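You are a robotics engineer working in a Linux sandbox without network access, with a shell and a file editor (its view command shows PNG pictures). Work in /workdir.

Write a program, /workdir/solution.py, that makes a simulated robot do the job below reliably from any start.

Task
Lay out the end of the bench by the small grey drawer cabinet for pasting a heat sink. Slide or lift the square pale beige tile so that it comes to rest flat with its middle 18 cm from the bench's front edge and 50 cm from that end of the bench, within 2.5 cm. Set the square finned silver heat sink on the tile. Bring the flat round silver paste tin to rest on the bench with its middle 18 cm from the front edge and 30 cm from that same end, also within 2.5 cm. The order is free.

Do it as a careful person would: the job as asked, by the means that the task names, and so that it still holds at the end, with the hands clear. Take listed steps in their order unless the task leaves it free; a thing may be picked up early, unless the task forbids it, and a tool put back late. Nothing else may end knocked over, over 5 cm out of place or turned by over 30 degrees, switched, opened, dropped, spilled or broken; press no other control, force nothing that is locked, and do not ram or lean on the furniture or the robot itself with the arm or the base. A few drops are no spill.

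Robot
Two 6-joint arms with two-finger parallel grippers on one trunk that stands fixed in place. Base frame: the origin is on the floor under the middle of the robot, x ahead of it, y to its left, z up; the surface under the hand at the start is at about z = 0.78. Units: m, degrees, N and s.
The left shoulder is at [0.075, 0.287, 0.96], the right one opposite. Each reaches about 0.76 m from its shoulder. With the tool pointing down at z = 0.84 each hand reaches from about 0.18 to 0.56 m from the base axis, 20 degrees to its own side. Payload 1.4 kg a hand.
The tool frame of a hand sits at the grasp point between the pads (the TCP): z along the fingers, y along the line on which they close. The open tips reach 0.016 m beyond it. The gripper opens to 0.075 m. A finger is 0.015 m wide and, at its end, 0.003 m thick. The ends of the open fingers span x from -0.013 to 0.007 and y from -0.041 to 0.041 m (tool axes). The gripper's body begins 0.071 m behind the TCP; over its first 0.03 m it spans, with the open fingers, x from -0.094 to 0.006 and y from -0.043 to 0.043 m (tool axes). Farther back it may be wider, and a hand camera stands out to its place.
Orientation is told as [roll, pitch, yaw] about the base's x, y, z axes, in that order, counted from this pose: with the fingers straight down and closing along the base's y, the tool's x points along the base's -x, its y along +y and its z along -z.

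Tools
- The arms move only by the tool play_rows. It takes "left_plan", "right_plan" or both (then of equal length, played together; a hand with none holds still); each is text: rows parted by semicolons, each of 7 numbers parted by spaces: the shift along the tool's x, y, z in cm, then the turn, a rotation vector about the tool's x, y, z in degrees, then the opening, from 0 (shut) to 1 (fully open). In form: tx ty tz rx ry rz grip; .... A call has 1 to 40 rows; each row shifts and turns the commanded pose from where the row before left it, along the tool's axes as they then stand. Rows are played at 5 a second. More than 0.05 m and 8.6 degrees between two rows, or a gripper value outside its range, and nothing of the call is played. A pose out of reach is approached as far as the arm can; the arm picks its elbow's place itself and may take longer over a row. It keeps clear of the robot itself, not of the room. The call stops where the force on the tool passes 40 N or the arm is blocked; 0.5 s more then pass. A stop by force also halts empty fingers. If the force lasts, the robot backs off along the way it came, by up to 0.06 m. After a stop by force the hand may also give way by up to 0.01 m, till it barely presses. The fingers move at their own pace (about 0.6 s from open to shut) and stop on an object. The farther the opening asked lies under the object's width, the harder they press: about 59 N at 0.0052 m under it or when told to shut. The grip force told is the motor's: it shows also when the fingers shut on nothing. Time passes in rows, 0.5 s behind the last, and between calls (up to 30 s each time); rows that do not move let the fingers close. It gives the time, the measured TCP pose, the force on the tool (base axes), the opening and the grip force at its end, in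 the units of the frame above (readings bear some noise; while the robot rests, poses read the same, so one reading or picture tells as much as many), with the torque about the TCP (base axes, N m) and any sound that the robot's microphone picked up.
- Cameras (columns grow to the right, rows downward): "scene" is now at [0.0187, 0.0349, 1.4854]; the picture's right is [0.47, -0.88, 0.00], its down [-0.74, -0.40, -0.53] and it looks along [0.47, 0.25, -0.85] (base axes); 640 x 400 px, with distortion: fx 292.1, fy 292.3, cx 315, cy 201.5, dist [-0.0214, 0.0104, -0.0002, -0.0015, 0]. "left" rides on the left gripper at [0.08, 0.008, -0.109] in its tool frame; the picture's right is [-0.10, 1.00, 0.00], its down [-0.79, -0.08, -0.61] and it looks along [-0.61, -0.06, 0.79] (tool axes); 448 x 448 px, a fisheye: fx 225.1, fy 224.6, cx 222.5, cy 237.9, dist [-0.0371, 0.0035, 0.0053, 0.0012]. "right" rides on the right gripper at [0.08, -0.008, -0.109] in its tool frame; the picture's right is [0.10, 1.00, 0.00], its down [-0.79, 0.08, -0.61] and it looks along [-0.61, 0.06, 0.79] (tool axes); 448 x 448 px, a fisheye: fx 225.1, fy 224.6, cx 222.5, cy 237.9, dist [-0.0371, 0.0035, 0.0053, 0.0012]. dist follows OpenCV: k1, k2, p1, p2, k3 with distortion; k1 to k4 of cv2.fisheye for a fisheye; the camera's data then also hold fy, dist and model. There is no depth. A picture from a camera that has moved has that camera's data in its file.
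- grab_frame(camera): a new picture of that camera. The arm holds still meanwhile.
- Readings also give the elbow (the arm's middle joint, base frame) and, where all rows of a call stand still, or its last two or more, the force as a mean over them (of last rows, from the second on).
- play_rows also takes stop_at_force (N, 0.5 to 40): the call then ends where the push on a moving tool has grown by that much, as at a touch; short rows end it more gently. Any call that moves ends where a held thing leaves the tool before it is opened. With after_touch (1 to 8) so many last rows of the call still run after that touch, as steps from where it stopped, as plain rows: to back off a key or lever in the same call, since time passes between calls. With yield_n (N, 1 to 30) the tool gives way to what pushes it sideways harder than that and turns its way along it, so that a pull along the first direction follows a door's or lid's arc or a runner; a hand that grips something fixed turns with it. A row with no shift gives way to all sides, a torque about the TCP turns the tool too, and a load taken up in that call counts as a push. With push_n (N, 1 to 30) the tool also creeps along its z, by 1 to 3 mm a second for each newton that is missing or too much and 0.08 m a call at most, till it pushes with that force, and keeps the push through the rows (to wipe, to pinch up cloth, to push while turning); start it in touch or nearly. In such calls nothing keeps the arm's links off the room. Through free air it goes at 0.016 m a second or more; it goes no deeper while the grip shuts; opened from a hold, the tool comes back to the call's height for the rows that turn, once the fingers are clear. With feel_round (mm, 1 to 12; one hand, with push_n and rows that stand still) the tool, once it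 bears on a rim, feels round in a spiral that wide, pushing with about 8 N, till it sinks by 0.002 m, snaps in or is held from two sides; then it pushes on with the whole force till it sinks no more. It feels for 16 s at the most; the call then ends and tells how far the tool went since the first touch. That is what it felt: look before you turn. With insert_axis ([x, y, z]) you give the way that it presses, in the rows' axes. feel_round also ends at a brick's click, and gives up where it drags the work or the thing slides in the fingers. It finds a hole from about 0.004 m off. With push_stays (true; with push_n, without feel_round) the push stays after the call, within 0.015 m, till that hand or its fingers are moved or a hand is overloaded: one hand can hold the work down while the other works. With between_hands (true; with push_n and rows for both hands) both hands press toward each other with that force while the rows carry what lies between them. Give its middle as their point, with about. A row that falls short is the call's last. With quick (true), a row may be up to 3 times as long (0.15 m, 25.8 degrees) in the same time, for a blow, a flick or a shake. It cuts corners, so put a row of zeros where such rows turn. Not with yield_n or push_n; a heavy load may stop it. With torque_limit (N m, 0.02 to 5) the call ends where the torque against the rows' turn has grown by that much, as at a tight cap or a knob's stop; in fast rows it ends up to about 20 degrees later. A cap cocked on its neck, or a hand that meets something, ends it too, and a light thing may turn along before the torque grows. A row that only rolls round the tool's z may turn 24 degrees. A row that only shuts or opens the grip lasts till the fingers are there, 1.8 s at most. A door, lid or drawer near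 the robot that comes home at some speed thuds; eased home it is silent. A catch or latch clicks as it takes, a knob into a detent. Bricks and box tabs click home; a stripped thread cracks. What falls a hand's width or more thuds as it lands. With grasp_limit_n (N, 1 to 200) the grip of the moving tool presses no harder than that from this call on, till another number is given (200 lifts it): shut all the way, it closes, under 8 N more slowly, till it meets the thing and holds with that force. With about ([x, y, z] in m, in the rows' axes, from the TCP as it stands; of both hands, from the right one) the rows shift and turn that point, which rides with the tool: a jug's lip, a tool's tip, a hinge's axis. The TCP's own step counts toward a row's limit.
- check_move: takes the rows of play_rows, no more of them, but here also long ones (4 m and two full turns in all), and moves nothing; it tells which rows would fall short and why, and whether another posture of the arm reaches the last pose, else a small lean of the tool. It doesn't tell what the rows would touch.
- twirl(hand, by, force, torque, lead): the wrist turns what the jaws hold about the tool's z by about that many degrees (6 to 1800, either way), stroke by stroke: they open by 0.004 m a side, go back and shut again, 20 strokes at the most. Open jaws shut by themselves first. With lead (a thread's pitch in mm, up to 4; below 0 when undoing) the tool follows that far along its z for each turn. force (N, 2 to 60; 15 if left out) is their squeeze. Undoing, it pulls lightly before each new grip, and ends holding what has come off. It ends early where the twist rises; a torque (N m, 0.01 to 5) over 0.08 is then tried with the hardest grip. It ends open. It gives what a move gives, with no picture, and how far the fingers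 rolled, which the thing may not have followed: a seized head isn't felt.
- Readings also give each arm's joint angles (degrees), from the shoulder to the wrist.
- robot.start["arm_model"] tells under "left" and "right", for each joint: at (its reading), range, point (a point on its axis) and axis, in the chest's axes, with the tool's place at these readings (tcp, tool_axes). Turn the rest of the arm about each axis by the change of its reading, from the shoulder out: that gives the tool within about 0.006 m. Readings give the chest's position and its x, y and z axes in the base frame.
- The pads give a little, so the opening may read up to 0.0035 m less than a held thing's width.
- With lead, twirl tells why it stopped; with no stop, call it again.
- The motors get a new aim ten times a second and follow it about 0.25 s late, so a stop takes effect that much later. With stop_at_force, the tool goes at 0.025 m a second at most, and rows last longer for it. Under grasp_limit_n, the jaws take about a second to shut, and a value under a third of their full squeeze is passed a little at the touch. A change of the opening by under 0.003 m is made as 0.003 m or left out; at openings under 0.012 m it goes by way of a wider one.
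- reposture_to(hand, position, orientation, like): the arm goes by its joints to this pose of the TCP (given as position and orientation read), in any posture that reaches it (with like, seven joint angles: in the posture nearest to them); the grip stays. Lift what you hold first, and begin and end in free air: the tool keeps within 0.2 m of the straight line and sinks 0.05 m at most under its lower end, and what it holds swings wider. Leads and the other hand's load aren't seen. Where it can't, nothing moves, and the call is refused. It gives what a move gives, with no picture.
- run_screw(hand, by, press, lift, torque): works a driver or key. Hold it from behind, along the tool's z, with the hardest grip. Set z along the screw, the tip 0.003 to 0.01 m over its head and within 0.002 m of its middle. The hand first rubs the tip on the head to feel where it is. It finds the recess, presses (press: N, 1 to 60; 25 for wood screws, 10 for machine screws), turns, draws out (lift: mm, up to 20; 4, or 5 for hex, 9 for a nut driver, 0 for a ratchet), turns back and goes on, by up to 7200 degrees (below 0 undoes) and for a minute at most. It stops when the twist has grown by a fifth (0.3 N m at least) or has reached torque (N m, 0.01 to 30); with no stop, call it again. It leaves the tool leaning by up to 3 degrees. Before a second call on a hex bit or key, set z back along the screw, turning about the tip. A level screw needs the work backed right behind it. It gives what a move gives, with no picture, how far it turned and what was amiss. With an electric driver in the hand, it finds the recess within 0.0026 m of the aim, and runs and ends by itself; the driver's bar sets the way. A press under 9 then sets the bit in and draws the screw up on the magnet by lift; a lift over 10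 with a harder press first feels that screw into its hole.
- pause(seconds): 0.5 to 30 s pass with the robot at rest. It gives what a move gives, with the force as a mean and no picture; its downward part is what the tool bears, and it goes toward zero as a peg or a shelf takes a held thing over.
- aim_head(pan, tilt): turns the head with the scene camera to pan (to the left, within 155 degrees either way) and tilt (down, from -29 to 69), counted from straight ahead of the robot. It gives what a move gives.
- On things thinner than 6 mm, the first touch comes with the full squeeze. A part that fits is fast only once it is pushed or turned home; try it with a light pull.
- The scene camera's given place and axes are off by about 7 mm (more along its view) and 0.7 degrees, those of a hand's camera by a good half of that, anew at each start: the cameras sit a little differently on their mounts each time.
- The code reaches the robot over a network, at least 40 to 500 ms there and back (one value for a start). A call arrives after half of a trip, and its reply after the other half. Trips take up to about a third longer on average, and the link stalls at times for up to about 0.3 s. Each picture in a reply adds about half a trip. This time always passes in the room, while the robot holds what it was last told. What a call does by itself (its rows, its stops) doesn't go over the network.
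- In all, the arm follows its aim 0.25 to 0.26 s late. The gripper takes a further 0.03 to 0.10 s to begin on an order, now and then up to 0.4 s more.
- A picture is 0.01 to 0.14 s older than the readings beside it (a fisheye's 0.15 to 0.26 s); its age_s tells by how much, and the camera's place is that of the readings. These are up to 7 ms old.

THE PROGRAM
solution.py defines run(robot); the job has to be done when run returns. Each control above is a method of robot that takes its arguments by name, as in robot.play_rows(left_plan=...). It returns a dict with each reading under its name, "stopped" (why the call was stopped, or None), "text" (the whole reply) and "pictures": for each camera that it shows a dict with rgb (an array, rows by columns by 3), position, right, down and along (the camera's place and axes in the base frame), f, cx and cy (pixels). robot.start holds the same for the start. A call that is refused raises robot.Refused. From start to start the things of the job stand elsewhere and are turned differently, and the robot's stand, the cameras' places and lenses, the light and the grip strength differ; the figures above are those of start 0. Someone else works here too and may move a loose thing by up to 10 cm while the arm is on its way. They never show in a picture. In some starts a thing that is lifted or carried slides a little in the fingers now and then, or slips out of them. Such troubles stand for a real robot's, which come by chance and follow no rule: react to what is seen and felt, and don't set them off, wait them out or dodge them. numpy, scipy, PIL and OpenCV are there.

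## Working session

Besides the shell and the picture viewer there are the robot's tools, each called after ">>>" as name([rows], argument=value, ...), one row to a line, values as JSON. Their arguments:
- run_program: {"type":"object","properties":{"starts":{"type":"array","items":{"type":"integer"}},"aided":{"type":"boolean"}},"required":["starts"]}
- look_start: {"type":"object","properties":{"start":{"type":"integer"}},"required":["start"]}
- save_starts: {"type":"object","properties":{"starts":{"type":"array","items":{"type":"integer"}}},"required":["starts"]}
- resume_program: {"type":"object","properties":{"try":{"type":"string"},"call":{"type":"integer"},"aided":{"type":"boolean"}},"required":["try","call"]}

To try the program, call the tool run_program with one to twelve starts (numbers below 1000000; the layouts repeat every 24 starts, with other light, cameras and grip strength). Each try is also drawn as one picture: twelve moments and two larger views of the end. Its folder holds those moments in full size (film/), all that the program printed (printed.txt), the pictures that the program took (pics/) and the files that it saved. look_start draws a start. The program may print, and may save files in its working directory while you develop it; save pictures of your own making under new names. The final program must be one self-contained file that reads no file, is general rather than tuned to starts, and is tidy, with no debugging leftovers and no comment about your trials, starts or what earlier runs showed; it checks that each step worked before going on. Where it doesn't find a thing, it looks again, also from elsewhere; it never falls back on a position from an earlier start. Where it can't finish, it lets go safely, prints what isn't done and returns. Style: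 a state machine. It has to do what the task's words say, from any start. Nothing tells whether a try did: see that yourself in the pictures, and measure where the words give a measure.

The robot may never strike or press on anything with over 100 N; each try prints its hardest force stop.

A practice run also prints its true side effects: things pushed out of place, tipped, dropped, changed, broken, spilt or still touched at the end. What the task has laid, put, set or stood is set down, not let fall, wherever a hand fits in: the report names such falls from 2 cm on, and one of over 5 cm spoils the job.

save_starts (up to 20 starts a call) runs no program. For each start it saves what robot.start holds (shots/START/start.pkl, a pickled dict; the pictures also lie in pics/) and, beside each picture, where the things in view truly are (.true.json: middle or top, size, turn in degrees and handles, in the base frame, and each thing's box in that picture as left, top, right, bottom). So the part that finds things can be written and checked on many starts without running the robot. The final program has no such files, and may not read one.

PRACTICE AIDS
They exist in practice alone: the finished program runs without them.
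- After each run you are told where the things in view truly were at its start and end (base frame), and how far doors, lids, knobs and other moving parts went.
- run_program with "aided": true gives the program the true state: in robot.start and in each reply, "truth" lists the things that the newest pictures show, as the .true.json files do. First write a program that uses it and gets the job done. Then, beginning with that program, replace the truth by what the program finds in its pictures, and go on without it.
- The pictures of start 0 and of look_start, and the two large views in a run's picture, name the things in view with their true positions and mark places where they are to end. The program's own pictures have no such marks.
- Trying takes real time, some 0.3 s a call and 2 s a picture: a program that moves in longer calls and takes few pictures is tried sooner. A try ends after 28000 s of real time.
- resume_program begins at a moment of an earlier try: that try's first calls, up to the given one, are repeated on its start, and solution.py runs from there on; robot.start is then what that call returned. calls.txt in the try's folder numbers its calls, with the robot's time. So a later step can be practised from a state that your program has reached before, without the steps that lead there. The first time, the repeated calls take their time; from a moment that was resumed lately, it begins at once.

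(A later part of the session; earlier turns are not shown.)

```bash
cd /workdir; cat src/40_eye.py src/45_world.py
```

```text
# ---------------------------------------------------------------- the hand cameras

FULL_OPENING = 0.075
FINGER_INNER_EDGE = np.array([[-0.0046, 0.0375, 0.016], [-0.0186, 0.0375, 0.0], [-0.0377, 0.0375, -0.03]])
FINGER_OUTER_EDGE = np.array([[0.005, 0.0411, 0.016], [0.005, 0.0467, -0.012], [0.005, 0.0562, -0.034],
                              [0.005, 0.0618, -0.048]])
FINGER_ROOT = np.array([[0.005, 0.064, -0.066], [-0.055, 0.064, -0.066], [-0.055, 0.0375, -0.05]])


@dataclass
class Pose:
    position: np.ndarray
    axes: np.ndarray

    def apply(self, points):
        return self.position + np.asarray(points) @ self.axes.T

    def local(self, points):
        return (np.asarray(points) - self.position) @ self.axes

    def shifted(self, shift):
        return Pose(self.position + shift, self.axes)

    def spun(self, angle, pivot):
        """This pose, turned about the vertical through a point."""
        spin = turn(UP * angle)
        return Pose(pivot + spin @ (self.position - pivot), spin @ self.axes)


def finger(points, side, opening):
    """Points of the fully open finger, moved to the given side and opening."""
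    return (points - [0, (FULL_OPENING - opening) / 2, 0]) * [1, side, 1]


def finger_edges(opening):
    points, ways = [], []
    for side, (edge, dark) in itertools.product((1, -1), ((FINGER_INNER_EDGE, (1, 0, 0)),
                                                          (FINGER_OUTER_EDGE, (0, -1, 0)))):
        edge = finger(edge, side, opening)
        for start, end in zip(edge, edge[1:]):
            points += [start + share * (end - start) for share in np.linspace(0.1, 0.9, 7)]
            ways += [[np.multiply(dark, [1, side, 1]), (end - start) / length(end - start)]] * 7
    return np.array(points), np.array(ways)


class Eye:
    """A hand camera; its true seat on the gripper is learnt from where it sees the open fingers."""

    def __init__(self):
        self.seat, self.certainty = np.zeros(6), 0.5

    def view(self, picture, read, opening):
        """The picture in the tool's frame, with the gripper itself masked out."""
        view = View(picture)
        view.position = read.axes.T @ (view.position - read.position)
        view.axes = read.axes.T @ view.axes
        if opening > FULL_OPENING - 0.002 and self.certainty < 0.9:
            self.learn_seat(view, opening)
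        view.position, view.axes = view.position + self.seat[:3], turn(self.seat[3:]) @ view.axes
        hull = np.vstack([FINGER_INNER_EDGE, FINGER_OUTER_EDGE, FINGER_ROOT])
        body = np.array(list(itertools.product((0.008, -0.09), np.linspace(-0.07, 0.07, 5), (-0.062, -0.2))))
        rows, columns = np.indices(view.grey.shape)
        view.usable *= np.hypot(columns - view.centre[0], rows - view.centre[1]) < view.focal[0]
        return view.without(finger(hull, 1, opening), finger(hull, -1, opening), body)

    def learn_seat(self, view, opening):
        points, ways = finger_edges(opening)
        shifts = np.array(list(itertools.product(np.arange(-0.014, 0.0141, 0.002), repeat=3)))[:, None]
        across = ways[:, 0] * [0.0045, 0.0015, 0]
        bright, dark = (view.sample(view.project(points + sign * across - shifts)) + 8 for sign in (-1, 1))
        rough = shifts[np.argmax(np.tanh(4 * np.log(bright / dark)).mean(axis=1)), 0]

        def model(p):
            return (points - rough - p[:3] - view.position) @ turn(p[3:]) + view.position, ways

        params, met, _ = fit_edges(view, model, [0.004] * 3 + [0.005] * 3, (4, 3, 2, 2))
        if met > self.certainty:
            self.seat, self.certainty = np.concatenate([rough + params[:3], params[3:]]), met


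def mounted(view, pose):
    """A view given in the tool's frame, as it stands in the room when the tool is at pose."""
    placed = copy.copy(view)
    placed.position, placed.axes = pose.apply(view.position), pose.axes @ view.axes
    return placed


def thing_edges(thing):
    xy, normals = thing.outline()
    return rim(xy - thing.shape.bevel * normals, normals, thing.top)


def bench_edges(bench):
    """The inner sides of the trim along the front and along the end."""
    front = bench.place(np.full(40, TRIM_WIDTH), np.linspace(0.02, 0.7, 40))
    end = bench.place(np.linspace(0.02, bench.cabinet[0] - 0.03, 24), np.full(24, TRIM_WIDTH))
    return [rim(front, np.tile(bench.inward, (40, 1)), BENCH_Z), rim(end, np.tile(bench.along, (24, 1)), BENCH_Z)]


def fit_pose(view, pose, marks, reaches, shift=0.012, tilt=0.06, yaw=0.06):
    """The tool's pose from which the edges in marks lie where the hand camera sees them.

    shift, tilt and yaw tell how far from pose it is likely to be.
    """
    points, ways = (np.concatenate(part) for part in zip(*marks))

    def model(p):
        spin = turn(p[3:])
        return (points - pose.position - p[:3]) @ spin + pose.position, ways @ spin

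    params, met, seen = fit_edges(mounted(view, pose), model, [shift] * 3 + [tilt, tilt, yaw], reaches)
    return Pose(pose.position + params[:3], turn(params[3:]) @ pose.axes), met, seen


def agreement(view, pose, mark):
    """The share of a mark's visible edge that lies where it should, and the share that is visible."""
    return fit_pose(view, pose, [mark], (3, 2), 0.0006, 0.001, 0.001)[1:]


def sight_thing(view, pose, thing, window, tilt=0.003):
    """The tool's pose relative to a thing that is expected within window of where it should appear."""
    plan = Plan(thing.xy - window - thing.shape.radius - 0.01, thing.xy + window + thing.shape.radius + 0.01, 0.0015)
    near = length(plan.xy - thing.xy) < window
    starts = [(np.inf, pose)]
    for rise in np.arange(-3, 4) * min(window / 5, 0.006):
        for guess in guesses(mounted(view, pose), thing.shape, plan, thing.foot + rise, near, count=2):
            twist = 0.0 if thing.shape.is_round else wrap(thing.yaw - guess.yaw, np.pi / 2)
            spin = turn(UP * np.clip(twist, -0.2, 0.2))
            position = at_height(thing.xy, thing.top) + spin @ (pose.position - at_height(guess.xy, guess.top))
            starts.append((guess.match, Pose(position, spin @ pose.axes)))
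    best, best_score = None, 0.0
    for _, start in sorted(starts, key=lambda item: -item[0])[:6]:
        fitted, met, seen = fit_pose(view, start, [thing_edges(thing)], (6, 4, 3, 2, 2), tilt=tilt,
                                     yaw=0.003 if thing.shape.is_round else 0.06)
        if length(rotvec(fitted.axes @ pose.axes.T)) > 0.25 or abs(fitted.position[2] - pose.position[2]) > 0.03:
            continue
        if met > 0.72 and seen > 0.35 and met * seen > best_score:
            best, best_score = fitted, met * seen
    return best


def likely_turns(view, pose, rough, pivot, marks, count=4):
    """Poses that see the pivot as rough does, turned a little from pose so that the marks come near edges."""
    points, ways = (np.concatenate(part) for part in zip(*marks))
    normals = mounted(view, rough).crossings(points, ways)[1]
    spins = np.radians(list(itertools.product(np.arange(-7.5, 7.6, 1.5), repeat=3)))
    axes = turn(spins) @ pose.axes
    pixels = view.project((points - pivot) @ axes + rough.local(pivot))
    score = 0.0
    for size in (3, 7):
        bright = view.sample(pixels - size / 2 * normals, ndimage.maximum_filter(view.grey, size))
        dark = view.sample(pixels + size / 2 * normals, ndimage.minimum_filter(view.grey, size))
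        score += (np.clip((bright - dark) / (0.6 * dark + 25), 0, 1) * view.sees(pixels)).sum(axis=1)
    score -= 300 * length(spins) ** 2
    poses = []
    for _ in range(count):
        best = np.argmax(score)
        poses.append(Pose(pivot - axes[best] @ rough.local(pivot), axes[best]))
        score[length(spins - spins[best]) < 0.05] = -np.inf
    return poses


def sight(view, pose, thing, marks, window):
    """The tool's pose on the map, from the thing and from other marks in view.

    Gives None if the thing isn't there, else the pose and whether the other marks bear it out.
    """
    rough = sight_thing(view, pose, thing, window, tilt=0.03)
    if rough is None:
        return None
    own, fits = thing_edges(thing), []
    for start in likely_turns(view, pose, rough, at_height(thing.xy, thing.top), [own, *marks]):
        fitted = fit_pose(view, start, [own, own, *marks], (7, 5, 4, 3, 2), tilt=0.03, yaw=0.03)[0]
        fits.append((np.array([agreement(view, fitted, mark) for mark in [own, *marks]]).T, fitted))
    (met, seen), fitted = max(fits, key=lambda fit: fit[0][0] @ fit[0][1])
    met, seen = met[1:], seen[1:]
    if met @ seen < 0.4 * seen.sum() or np.any((seen > 0.8) & (met < 0.3)):
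        return rough, seen.sum() < 0.5
    return fit_pose(view, fitted, [own], (4, 3, 2, 2), 0.004, 0.003, 0.003)[0], True


# ---------------------------------------------------------------- what stands on the bench

GOOD_MATCH = 0.72
CLUTTER_HEIGHT = 0.05
PULL_SET_BACK, PULL_DEPTH, PULL_LOWEST = 0.02, 0.018, 0.03


def prism_gap(flat_gap, height_gap):
    return np.where((flat_gap > 0) & (height_gap > 0), np.hypot(flat_gap, height_gap), np.maximum(flat_gap, height_gap))


def find_thing(view, shape, bench, foot=BENCH_Z, away_from=()):
    plan = Plan(bench.place(0.0, 0.85) - 0.12, bench.place(0.45, 0.0) + 0.1, 0.002)
    from_front, from_end = bench.measure(plan.xy)
    allowed = (from_front > -0.02) & (from_front < 0.45) & (from_end > -0.01)
    for other in away_from:
        allowed &= other.gap(plan.xy) > 0
    found = [settle(view, guess) for guess in guesses(view, shape, plan, foot, allowed)]
    return max((thing for thing in found if thing.match > GOOD_MATCH), key=lambda thing: thing.match, default=None)


def find_things(view, bench):
    things = {}
    for shape in (TILE, SINK, TIN):
        thing = find_thing(view, shape, bench)
        tile = things.get(TILE)
        if thing and tile and tile.gap(thing.xy) < 0:
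            thing = settle(view, replace(thing, foot=tile.top))
        if thing:
            things[shape] = thing
    return things


class Clutter:
    """Everything else that lies on the dark bench top, as a map of the distance from it."""

    def __init__(self, view, bench, things):
        self.plan = Plan(bench.place(0.0, 0.9) - 0.12, bench.place(0.55, 0.0) + 0.1, 0.004)
        pixels = view.project(at_height(self.plan.xy, BENCH_Z))
        colour = np.stack([view.sample(pixels, cv2.blur(view.rgb[..., k], (2, 2))) for k in range(3)], axis=-1)
        colour = np.log(colour + 20)
        from_front, from_end = bench.measure(self.plan.xy)
        depth, width = bench.cabinet
        open_top = (from_front > 0.015) & (from_end > 0.015) & ((from_front < depth - 0.01) | (from_end > width + 0.04))
        open_top &= view.without(*(thing.block() for thing in things.values()), margin=4).sees(pixels)
        colour -= np.median(colour[open_top], axis=0)
        odd = open_top & ((colour.mean(axis=-1) > 0.55) | (np.ptp(colour, axis=-1) > 0.35))
        odd = ndimage.binary_opening(odd, np.ones((2, 2)))
        self.distance = ndimage.distance_transform_edt(~odd) * self.plan.cell

    def gap(self, xy):
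        return self.distance[self.plan.index(xy)] - self.plan.cell


@dataclass
class World:
    bench: Bench
    things: dict
    clutter: Clutter

    def moved(self, thing):
        return replace(self, things={**self.things, thing.shape: thing})

    def riders(self, shape):
        """The things that rest on this one."""
        below = self.things[shape]
        return [other for other, thing in self.things.items() if other != shape and thing.foot >= below.top - 1e-6
                and below.gap(thing.xy) < 0]

    def cabinet_gap(self, points):
        from_front, from_end = self.bench.measure(points)
        depth, width = self.bench.cabinet
        body = prism_gap(depth - from_front, from_end - width)
        pulls = prism_gap(depth + PULL_SET_BACK - from_front, from_end - width - PULL_DEPTH)
        return np.minimum(body, prism_gap(pulls, BENCH_Z + PULL_LOWEST - points[..., 2]))

    def gap(self, points, but=()):
        """The distance of points from the cabinet, the clutter and the things."""
        gaps = [self.cabinet_gap(points), prism_gap(self.clutter.gap(points), points[..., 2] - BENCH_Z - CLUTTER_HEIGHT)]
        gaps += [prism_gap(thing.gap(points), points[..., 2] - thing.top)
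                 for shape, thing in self.things.items() if shape not in but]
        return np.min(gaps, axis=0)

    def marks(self, but=()):
        """The edges by which a hand camera can tell where it is."""
        lying = [thing for shape, thing in self.things.items() if shape not in but and thing.foot == BENCH_Z]
        return [thing_edges(thing) for thing in lying] + bench_edges(self.bench)
```

```bash
cd /workdir; cat src/30_bench.py src/50_kin.py src/60_plan.py
```

```text
# ---------------------------------------------------------------- the bench

TRIM_WIDTH = 0.0036


@dataclass
class Bench:
    """The bench's front corner at the cabinet's end, and the ways into and along the bench from there.

    cabinet holds how far the cabinet's near side is from the front edge, and its drawer face from the end.
    """
    corner: np.ndarray
    inward: np.ndarray
    along: np.ndarray
    cabinet: tuple = None

    def place(self, from_front, from_end):
        return self.corner + np.multiply.outer(from_front, self.inward) + np.multiply.outer(from_end, self.along)

    def measure(self, xy):
        """Distances of points from the front edge and from the end."""
        offset = np.asarray(xy)[..., :2] - self.corner
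        return offset @ self.inward, offset @ self.along


def trim_strength(view, xy, inward):
    """How clearly the thin bright trim of the dark bench top runs through these points (0 to 1)."""
    def grey(shift):
        return view.sample(view.project(at_height(xy + shift * inward, BENCH_Z)))

    trim, mat, beyond = grey(0.0), np.maximum(grey(0.008), grey(0.016)), grey(-0.008)
    return np.clip(np.minimum(trim - mat, 2 * (trim - beyond)) / (0.6 * mat + 20), 0, 1)


def find_trim(view, origin, inward_angle, angles, offsets, span):
    """The best straight run of trim, as a point on it and its inward normal; None if there is none."""
    best = (0.0, None, None)
    for angle in inward_angle + angles:
        inward, along = heading(angle), heading(angle - np.pi / 2)
        xy = origin + offsets[:, None, None] * inward + span[:, None] * along
        score = trim_strength(view, xy, inward).mean(axis=1)
        if score.max() > best[0]:
            best = (score.max(), xy[np.argmax(score)], inward)
    score, xy, inward = best
    if score < 0.3:
        return None
    shifts = np.linspace(-0.008, 0.008, 33)
    profile = view.sample(view.project(at_height(xy[:, None] + shifts[:, None] * inward, BENCH_Z)))
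    weight = np.maximum(profile - (0.6 * profile.max(axis=1) + 0.4 * profile.min(axis=1))[:, None], 1e-6)
    xy = xy + (weight @ shifts / weight.sum(axis=1))[:, None] * inward
    xy = xy[trim_strength(view, xy, inward) > 0.3]
    if len(xy) < 12:
        return None
    line = cv2.fitLine((xy * 1000).astype(np.float32), cv2.DIST_HUBER, 1.0, 0.01, 0.001).ravel().astype(float)
    normal = np.array([-line[1], line[0]])
    return line[2:] / 1000, normal * np.sign(normal @ inward)


def find_cabinet(view, bench):
    """The cabinet stands where the end's trim stops and a lighter wall rises from the bench top."""
    def shade(from_front, from_end, z):
        from_front, from_end, z = np.broadcast_arrays(from_front, from_end, z)
        pixels = view.project(at_height(bench.place(from_front, from_end), z))
        return np.where(view.sees(pixels), np.log(view.sample(pixels) + 10), np.nan)

    depths = np.arange(0.16, 0.48, 0.002)
    across = np.linspace(0.015, 0.13, 24)
    rise = shade(depths[:, None] + 0.005, across, BENCH_Z) - shade(depths[:, None] - 0.005, across, BENCH_Z)
    trim = trim_strength(view, bench.place(depths, np.full_like(depths, TRIM_WIDTH / 2)), bench.along)
    trim[np.isnan(shade(depths, 0.01, BENCH_Z))] = 0.5
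    trim_stops = np.convolve(np.pad(trim, 15, mode="edge"), np.sign(np.arange(-15, 16)) / 15, mode="valid")
    score = np.nan_to_num(np.tanh(rise / 0.15)).mean(axis=1) + trim_stops
    if score.max() < 0.5:
        return None
    depth = depths[np.argmax(score)]
    widths = np.arange(0.08, 0.30, 0.002)
    heights = BENCH_Z + np.linspace(0.03, 0.22, 40)
    step = shade(depth, widths[:, None] + 0.002, heights) - shade(depth, widths[:, None] - 0.002, heights)
    edge = np.nan_to_num(np.tanh(np.abs(step) / 0.12)).mean(axis=1)
    return depth, widths[np.argmax(edge > 0.7 * edge.max())] + 0.004


def find_bench(view):
    front = find_trim(view, np.zeros(2), 0.0, np.radians(np.arange(-20, 20.1, 0.5)),
                      np.arange(0.14, 0.50, 0.002), np.linspace(-0.22, 0.35, 90))
    if front is None:
        return None
    on_front, inward = front
    along = heading(bearing(inward) - np.pi / 2)
    end = find_trim(view, on_front, bearing(along), np.radians(np.arange(-4, 4.1, 0.5)),
                    np.arange(-0.75, -0.15, 0.002), -np.linspace(0.01, 0.28, 70))
    if end is None:
        return None
    on_end, end_normal = end
    corner = np.linalg.solve([inward, end_normal], [inward @ on_front, end_normal @ on_end])
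    return Bench(corner - (inward + along) * TRIM_WIDTH / 2, inward, along)


# ---------------------------------------------------------------- the arms' build

TOOL_DOWN = np.diag([-1.0, 1.0, -1.0])


def tool_axes(yaw, tilt, lean=0.0):
    """The fingers point down, tipped forward by tilt and sideways by lean; forward is the heading yaw."""
    return Rotation.from_euler("yxz", [-tilt, lean, yaw]).as_matrix() @ TOOL_DOWN


def read_pose(reply, hand):
    axes = Rotation.from_euler("xyz", reply[f"{hand}_orientation"], degrees=True).as_matrix() @ TOOL_DOWN
    return Pose(np.array(reply[f"{hand}_position"], float), axes)


class Linkage:
    """Closed-form kinematics. Angles: swing, shoulder, elbow, wrist pitch, wrist side, roll."""

    def __init__(self, start, hand):
        model = start["arm_model"][hand]
        used = [0, 1, 3, 4, 5, 6]
        chest = Pose(np.array(start["chest position"]), np.array(start["chest axes"]).T)
        points = chest.apply(np.array(model["point"])[used])
        axes = np.array(model["axis"])[used] @ chest.axes.T
        tool = Pose(chest.apply(model["tcp"]), chest.axes @ np.array(model["tool_axes"]).T)
        wrist = points[5] + axes[5] * ((points[4] - points[5]) @ axes[5])
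        self.base = np.array([*points[0, :2], points[1, 2]])
        self.links = [length(b - a) for a, b in zip([self.base, *points[1:4]], [*points[1:4], wrist])]
        self.wrist = tool.axes.T @ (wrist - tool.position)
        angles = self.angles(tool)
        senses = np.array([np.sign(rotvec(self.pose(angles + step).axes @ self.pose(angles).axes.T) @ axis)
                           for step, axis in zip(0.01 * np.eye(6), axes)])
        travel = np.radians(np.array(model["range"])[used] - np.array(model["at"])[used, None])
        self.limits = np.sort(angles[:, None] + senses[:, None] * travel, axis=1)

    def solve(self, pose):
        """The joint angles for a pose, and the length by which the arm could still stretch."""
        offset, upper, fore, neck = self.links
        wrist = pose.apply(self.wrist) - self.base
        swing = bearing(wrist)
        out, side = at_height(heading(swing), 0.0), at_height(heading(swing + np.pi / 2), 0.0)
        x, _, z = pose.axes.T
        pitch = np.arctan2(z[2], z @ out)
        span = np.array([wrist @ out - offset, wrist[2]]) - neck * heading(pitch)
        bend = -np.arccos(np.clip((span @ span - upper ** 2 - fore ** 2) / (2 * upper * fore), -1, 1))
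        shoulder = bearing(span) - np.arctan2(fore * np.sin(bend), upper + fore * np.cos(bend))
        level = np.sin(pitch) * out - np.cos(pitch) * UP
        roll = np.arctan2(np.cross(level, x) @ z, level @ x)
        angles = [swing, shoulder, bend, pitch - shoulder - bend, np.arcsin(np.clip(z @ side, -1, 1)), roll]
        return np.array(angles), upper + fore - length(span)

    def angles(self, pose):
        return self.solve(pose)[0]

    def pose(self, angles):
        swing, shoulder, bend, flex, aside, roll = angles
        out, side = at_height(heading(swing), 0.0), at_height(heading(swing + np.pi / 2), 0.0)
        ways = [np.cos(a) * out + np.sin(a) * UP for a in np.cumsum([0, shoulder, bend, flex])]
        z = np.cos(aside) * ways[3] + np.sin(aside) * side
        x = turn(z * roll) @ np.cross(side, ways[3])
        axes = np.stack([x, np.cross(z, x), z], axis=1)
        return Pose(self.base + np.array(self.links) @ np.array(ways) - axes @ self.wrist, axes)

    def spare(self, pose):
        """How much reach is left at this pose, in m; a joint near its stop counts 2 mm a degree."""
        angles, stretch = self.solve(pose)
        room = np.minimum(angles - self.limits[:, 0], self.limits[:, 1] - angles).min()
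        return min(stretch, 0.002 * np.degrees(room))


# ---------------------------------------------------------------- planning

FINGERTIP = np.array([0.006, 0.0, 0.016])
GRIP_HEIGHT = 0.005
PUSH_HEIGHT = 0.0035
CARRY_HEIGHT = 0.013
MIN_CLEARANCE = 0.006
MIN_SPARE = 0.02


def gripper_balls(opening):
    """The gripper as balls (x, y, z, radius) in the tool's frame: the fingers, and all that is behind them."""
    fingers = []
    for z in (0.016, 0.006, -0.004, -0.016, -0.03, -0.048, -0.064):
        outer = np.interp(z, *FINGER_OUTER_EDGE[::-1, [2, 1]].T) - (FULL_OPENING - opening) / 2
        far = np.interp(z, [-0.064, -0.03, 0.0, 0.016], [-0.056, -0.038, -0.02, -0.012])
        fingers += [(x, side * y, z, 0.0) for side in (1, -1)
                    for x, y in ((0.006, outer), (0.006, opening / 2), ((far + 0.006) / 2, outer), (far, opening / 2))]
    carriage = np.linspace(-1, 1, 9) * (opening / 2 + 0.02)
    body = [(x, y, -0.076, 0.01) for x in (-0.084, -0.004) for y in carriage]
    body += [(x, y, -0.076, 0.01) for x in (-0.064, -0.044, -0.024) for y in carriage[[0, -1]]]
    body += [(x, y, -0.091, 0.01) for x in (-0.084, -0.004) for y in (-0.033, -0.011, 0.011, 0.033)]
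    body += [(-0.044, 0, -0.125, 0.035), (-0.044, 0, -0.166, 0.04), (0.088, 0, -0.119, 0.02), (0.045, 0, -0.115, 0.01)]
    return np.array(fingers), np.array(body)


def wrist_balls(link, poses):
    """The wrist's two motors as balls (x, y, z, radius) at each pose; one stands out away from the shoulder."""
    centre = tool_points(poses, link.wrist)
    side = np.cross(UP, centre - link.base)
    out = np.cross([pose.axes[:, 2] for pose in poses], side)
    side, out = side / length(side)[:, None], out / length(out)[:, None]
    balls = np.array([(0.055, 0, 0, 0.034), (0, 0, -0.074, 0.055),
                      *[(0.089, *0.019 * heading(angle), 0.014) for angle in np.arange(6) * np.pi / 3]])
    return centre[:, None] + balls[:, :3] @ np.stack([out, side, np.cross(out, side)], axis=1), balls[:, 3]


def tool_points(poses, points):
    return np.array([pose.apply(points) for pose in poses])


def clearance(world, arm, poses, opening, handled=()):
    """The hand's least distance from anything at each pose; the fingers may touch the handled things."""
    fingers, body = gripper_balls(opening)
    gaps = world.gap(tool_points(poses, fingers[:, :3]), handled).min(axis=1)
    for points, radii in ((tool_points(poses, body[:, :3]), body[:, 3]), wrist_balls(arm.link, poses)):
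        gaps = np.minimum(gaps, (np.minimum(world.gap(points), points[..., 2] - BENCH_Z) - radii).min(axis=1))
    return gaps


def tip_pose(xy, z, axes, opening=0.0):
    """The pose with the middle between the fingertips over xy and the lower tip at height z."""
    droop = abs(axes[2, 1]) * (opening / 2 + 0.003)
    return Pose(at_height(xy, z + droop) - axes @ FINGERTIP, axes)


def between(start, end, step, angle_step=0.1):
    """Poses along the straight line from start (left out) to end."""
    spin = rotvec(end.axes @ start.axes.T)
    count = int(np.ceil(max(length(end.position - start.position) / step, length(spin) / angle_step, 1)))
    return [Pose(start.position + share * (end.position - start.position), turn(share * spin) @ start.axes)
            for share in np.arange(1, count + 1) / count]


def forward(pose):
    """The level direction in which the hand camera looks."""
    return heading(bearing(pose.axes[:, 1]) - np.pi / 2)


def approach_to(world, arm, contact, thing, opening):
    """Where to look from afar and where to hover before the fingers go down to contact; None if there is no room."""
    rise = thing.top + 0.012 - contact.apply(FINGERTIP)[2]
    hover = contact.shifted(UP * max(rise, 0.02))
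    options = []
    for back, aside, up in itertools.product((0.05, 0.08), (0.0, 0.04, -0.04), (0.035, 0.055)):
        shift = at_height(-back * forward(contact) + aside * contact.axes[:2, 1], up)
        far = hover.shifted(shift)
        way = between(hover, far, 0.015)
        gaps = clearance(world, arm, way, opening)
        if min(arm.spare(far), arm.spare(hover)) > MIN_SPARE / 2 and gaps.min() > MIN_CLEARANCE:
            options.append((min(gaps[-1], 0.045) - 0.05 * length(shift), far))
    return (max(options, key=lambda option: option[0])[1], hover) if options else None


@dataclass
class Push:
    hand: str
    thing: Thing
    goal: np.ndarray
    opening: float
    contact: Pose
    far: Pose = None
    hover: Pose = None


@dataclass
class Carry:
    hand: str
    thing: Thing
    goal: Thing
    contact: Pose
    far: Pose
    hover: Pose
    route: list
    opening: float = FULL_OPENING


def push_start(thing, way, axes, opening):
    """The pose with both fingertips just behind the thing, straddling the line along which it is to go."""
    ends = np.array([[x, side * (opening / 2 + 0.001), z] for side in (1, -1)
                     for x, z in ((0.006, 0.016), (-0.012, 0.016), (0.006, 0.016 - thing.shape.height))])
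    pose = tip_pose(thing.xy, BENCH_Z + PUSH_HEIGHT, axes, opening)
    backs = np.arange(0.0, 0.12, 0.001)
    gaps = thing.gap(pose.apply(ends)[None, :, :2] - backs[:, None, None] * way).min(axis=1)
    return pose.shifted(at_height(-way * backs[np.flatnonzero(gaps < 0.007)[-1] + 1], 0.0))


def push_length(world, arm, push, way, most):
    """How far this push can go, and the least clearance and spare reach on the way."""
    thing, moving = push.thing, [push.thing.shape, *world.riders(push.thing.shape)]
    steps = np.linspace(0, most, int(most / 0.015) + 2)
    poses = [push.contact.shifted(at_height(way * step, 0.0)) for step in steps]
    spare = np.array([arm.spare(pose.shifted(at_height(way * 0.012, 0.0))) for pose in poses])
    others = replace(world, things={shape: other for shape, other in world.things.items() if shape not in moving})
    gaps = clearance(others, arm, poses, push.opening)
    gaps[0] = min(gaps[0], clearance(world, arm, poses[:1], push.opening, [thing.shape])[0])
    outline = np.vstack([thing.outline(24)[0], thing.corners()])
    room = others.gap(at_height(outline + steps[:, None, None] * way, BENCH_Z)).min(axis=1)
    edge_room = np.minimum(*world.bench.measure(thing.xy + steps[:, None] * way))
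    free = ((spare > MIN_SPARE) & (gaps > MIN_CLEARANCE) & (room > min(0.01, room[0] - 0.001))
            & (edge_room > min(thing.shape.width / 2, edge_room[0] - 0.001)))
    count = len(free) if free.all() else int(np.argmin(free))
    return (steps[count - 1], gaps[:count].min(), spare[:count].min()) if count else (0.0, 0.0, 0.0)


def plan_push(world, arms, shape, goal, most=0.5):
    """The best straight two-finger push that takes a thing toward goal."""
    thing = world.things[shape]
    distance = length(goal - thing.xy)
    opening = FULL_OPENING if shape == TILE else 0.5 * shape.width
    leans = (0,) if shape == TILE else (0, 8, -8, 16, -16)
    options = []
    for veer in np.radians([0, 20, -20, 40, -40, 60, -60]):
        course = bearing(goal - thing.xy) + veer
        way, wanted = heading(course), min(distance * np.cos(veer), most)
        for hand, pulls, tilt, lean in itertools.product(HANDS, (True, False), (0, 8, 16, 24, 32, 40), leans):
            axes = tool_axes(course + np.pi * pulls, np.radians(tilt), np.radians(lean))
            push = Push(hand, thing, goal, opening, push_start(thing, way, axes, opening))
            if arms[hand].spare(push.contact) < MIN_SPARE or (tilt > 24 and not pulls):
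                continue
            travel, gap, spare = push_length(world, arms[hand], push, way, wanted)
            push.goal = thing.xy + way * travel
            gain = (distance - length(goal - push.goal)) / min(distance, most)
            if gain > 0.1:
                comfort = 15 * min(gap, 0.02) + 6 * min(spare, 0.045) - 0.005 * abs(tilt - 8) - 0.008 * abs(lean)
                options.append((gain + comfort + 0.2 * pulls, push))
    for _, push in sorted(options, key=lambda option: -option[0]):
        approach = approach_to(world, arms[push.hand], push.contact, thing, opening)
        if approach:
            push.far, push.hover = approach
            return push
    return None


def grasps(world, arm, thing):
    """Ways to take hold of a thing, best first, each with its worth."""
    if thing.shape.is_round:
        options = [(yaw, 0.0, 0.005) for yaw in np.radians(np.arange(-120, 121, 10))]
    else:
        options = [(thing.yaw + quarter * np.pi / 2, skew, short) for quarter in range(4)
                   for skew in np.radians([0, 6, -6, 12, -12]) for short in (0.005, 0.012, 0.018)]
    found = []
    for (yaw, skew, short), tilt in itertools.product(options, (10, 20, 30, 35, 40, 44)):
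        axes = tool_axes(yaw + skew, np.radians(tilt))
        pose = tip_pose(thing.xy - short * heading(yaw), thing.foot + GRIP_HEIGHT, axes)
        spare = arm.spare(pose)
        if spare > MIN_SPARE:
            gap = clearance(world, arm, [pose, pose.shifted(UP * 0.02)], FULL_OPENING,
                            [thing.shape] + [TILE] * (thing.foot > BENCH_Z)).min()
            if gap > MIN_CLEARANCE:
                worth = 50 * min(gap, 0.022) + 8 * min(spare, 0.06) - 1.2 * abs(skew) - 12 * short - 0.002 * tilt
                found.append((worth, pose, skew))
    return sorted(found, key=lambda grasp: -grasp[0])


def carried(grasp, thing, goal):
    """The tool's pose when the thing, held as in grasp, stands at goal."""
    pose = grasp.spun(goal.yaw - thing.yaw, at_height(thing.xy, 0.0))
    return pose.shifted(at_height(goal.xy - thing.xy, goal.foot - thing.foot))


def route_clearance(world, arm, grasp, thing, stations):
    """The least clearance of the gripper and of the thing in it, carried through the stations."""
    poses = [carried(grasp, thing, station) for station in stations]
    poses = [pose for a, b in zip(poses, poses[1:]) for pose in between(a, b, 0.015, 0.2)]
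    underside = grasp.local(at_height(np.vstack([thing.outline(16)[0], thing.corners()]), thing.foot))
    others = replace(world, things={shape: other for shape, other in world.things.items() if shape != thing.shape})
    gaps = np.minimum(clearance(others, arm, poses, thing.shape.width), others.gap(tool_points(poses, underside)).min(axis=1))
    from_start = length(np.array([pose.position for pose in poses]) - poses[0].position)
    return (gaps + np.maximum(0.02 - from_start, 0.0)).min(), poses


def plan_route(world, arm, grasp, thing, goal):
    """Stations from over the thing to over its goal: low, round the other things rather than over them."""
    way = (goal.xy - thing.xy) / max(length(goal.xy - thing.xy), 1e-6)
    detours = sorted(itertools.product((0.5, 0.25, 0.75, 0.0), np.arange(-5, 6) * 0.03), key=lambda d: abs(d[1]))
    for extra in (0.0, 0.008, 0.02):
        first, last = (replace(end, foot=end.foot + CARRY_HEIGHT + extra) for end in (thing, goal))
        for share, aside in detours:
            xy = thing.xy + share * (goal.xy - thing.xy) + aside * np.array([-way[1], way[0]])
            via = replace(first, xy=xy, yaw=thing.yaw + share * (goal.yaw - thing.yaw))
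            stations = [first, via, last]
            if goal.foot > BENCH_Z and length(goal.xy - xy) > 0.135:
                near = goal.xy + 0.13 * (xy - goal.xy) / length(goal.xy - xy)
                stations.insert(2, replace(last, xy=near))
            if min(world.bench.measure(xy)) < min(0.06, *world.bench.measure(thing.xy)) - 0.001:
                continue
            gap, poses = route_clearance(world, arm, grasp, thing, stations)
            if gap > 0.011 and min(arm.spare(pose) for pose in poses) > MIN_SPARE:
                return stations
    return None


def landings(world, arm, grasp, thing, xy, foot):
    """The turns in which a held thing can be set down at xy, best first, each with its worth."""
    found = []
    for spin in np.radians(np.arange(-120, 121, 6)):
        goal = replace(thing, xy=xy, foot=foot, yaw=thing.yaw + spin)
        pose = carried(grasp, thing, goal)
        spare = min(arm.spare(pose), arm.spare(pose.shifted(UP * 0.04)))
        if spare > MIN_SPARE + 0.01:
            gap = clearance(world.moved(goal), arm, [pose], FULL_OPENING,
                            [thing.shape] + [TILE] * (foot > BENCH_Z))[0]
            askew = abs(wrap(goal.yaw - world.things[TILE].yaw, np.pi / 2)) if foot > BENCH_Z else 0.0
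            if gap > MIN_CLEARANCE:
                found.append((20 * min(gap, 0.02) + 8 * min(spare, 0.06) - 0.05 * abs(spin) - 0.3 * askew, goal))
    return sorted(found, key=lambda landing: -landing[0])


def plan_carry(world, arms, shape, xy, foot=BENCH_Z, hands=HANDS, least_worth=-np.inf):
    """The best way to pick a thing up and set it down at xy with one hand."""
    thing = world.things[shape]
    options = []
    for hand in hands:
        tilts = set()
        for worth, grasp, skew in grasps(world, arms[hand], thing):
            tilt = round(grasp.axes[2, 2], 2)
            if worth > least_worth and tilt not in tilts:
                tilts.add(tilt)
                squared = replace(thing, yaw=thing.yaw + skew)
                options += [(worth + extra, hand, grasp, squared, goal)
                            for extra, goal in landings(world, arms[hand], grasp, squared, xy, foot)[:6:3]]
    for _, hand, grasp, squared, goal in sorted(options, key=lambda option: -option[0])[:8]:
        approach = approach_to(world, arms[hand], grasp, thing, FULL_OPENING)
        route = approach and plan_route(world, arms[hand], grasp, squared, goal)
        if route:
            return Carry(hand, thing, goal, grasp, *approach, route)
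    return None


def free_spots(world, shape, keep_clear=()):
    """Places with room to set a thing down and take it again, those straight ahead of the robot first."""
    grid = world.bench.place(*np.meshgrid(np.arange(0.08, 0.25, 0.03), np.arange(0.08, 0.6, 0.03))).reshape(-1, 2)
    room = world.gap(at_height(grid, BENCH_Z), [shape])
    for xy, radius in keep_clear:
        room = np.minimum(room, length(grid - xy) - radius)
    grid = grid[(room > shape.radius + 0.035) & (length(grid - world.things[shape].xy) > 0.05)]
    return grid[np.argsort(length(grid - [0.42, 0.0]))]


def plan_delivery(world, arms, shape, xy, foot):
    """Carry a thing to xy; where no one hand reaches both places, carry it to where the other can take over."""
    carry = plan_carry(world, arms, shape, xy, foot)
    if carry:
        return carry
    for spot in free_spots(world, shape)[:12:2]:
        carry = plan_carry(world, arms, shape, spot)
        if carry and plan_carry(world.moved(carry.goal), arms, shape, xy, foot):
            return carry
    return None
```

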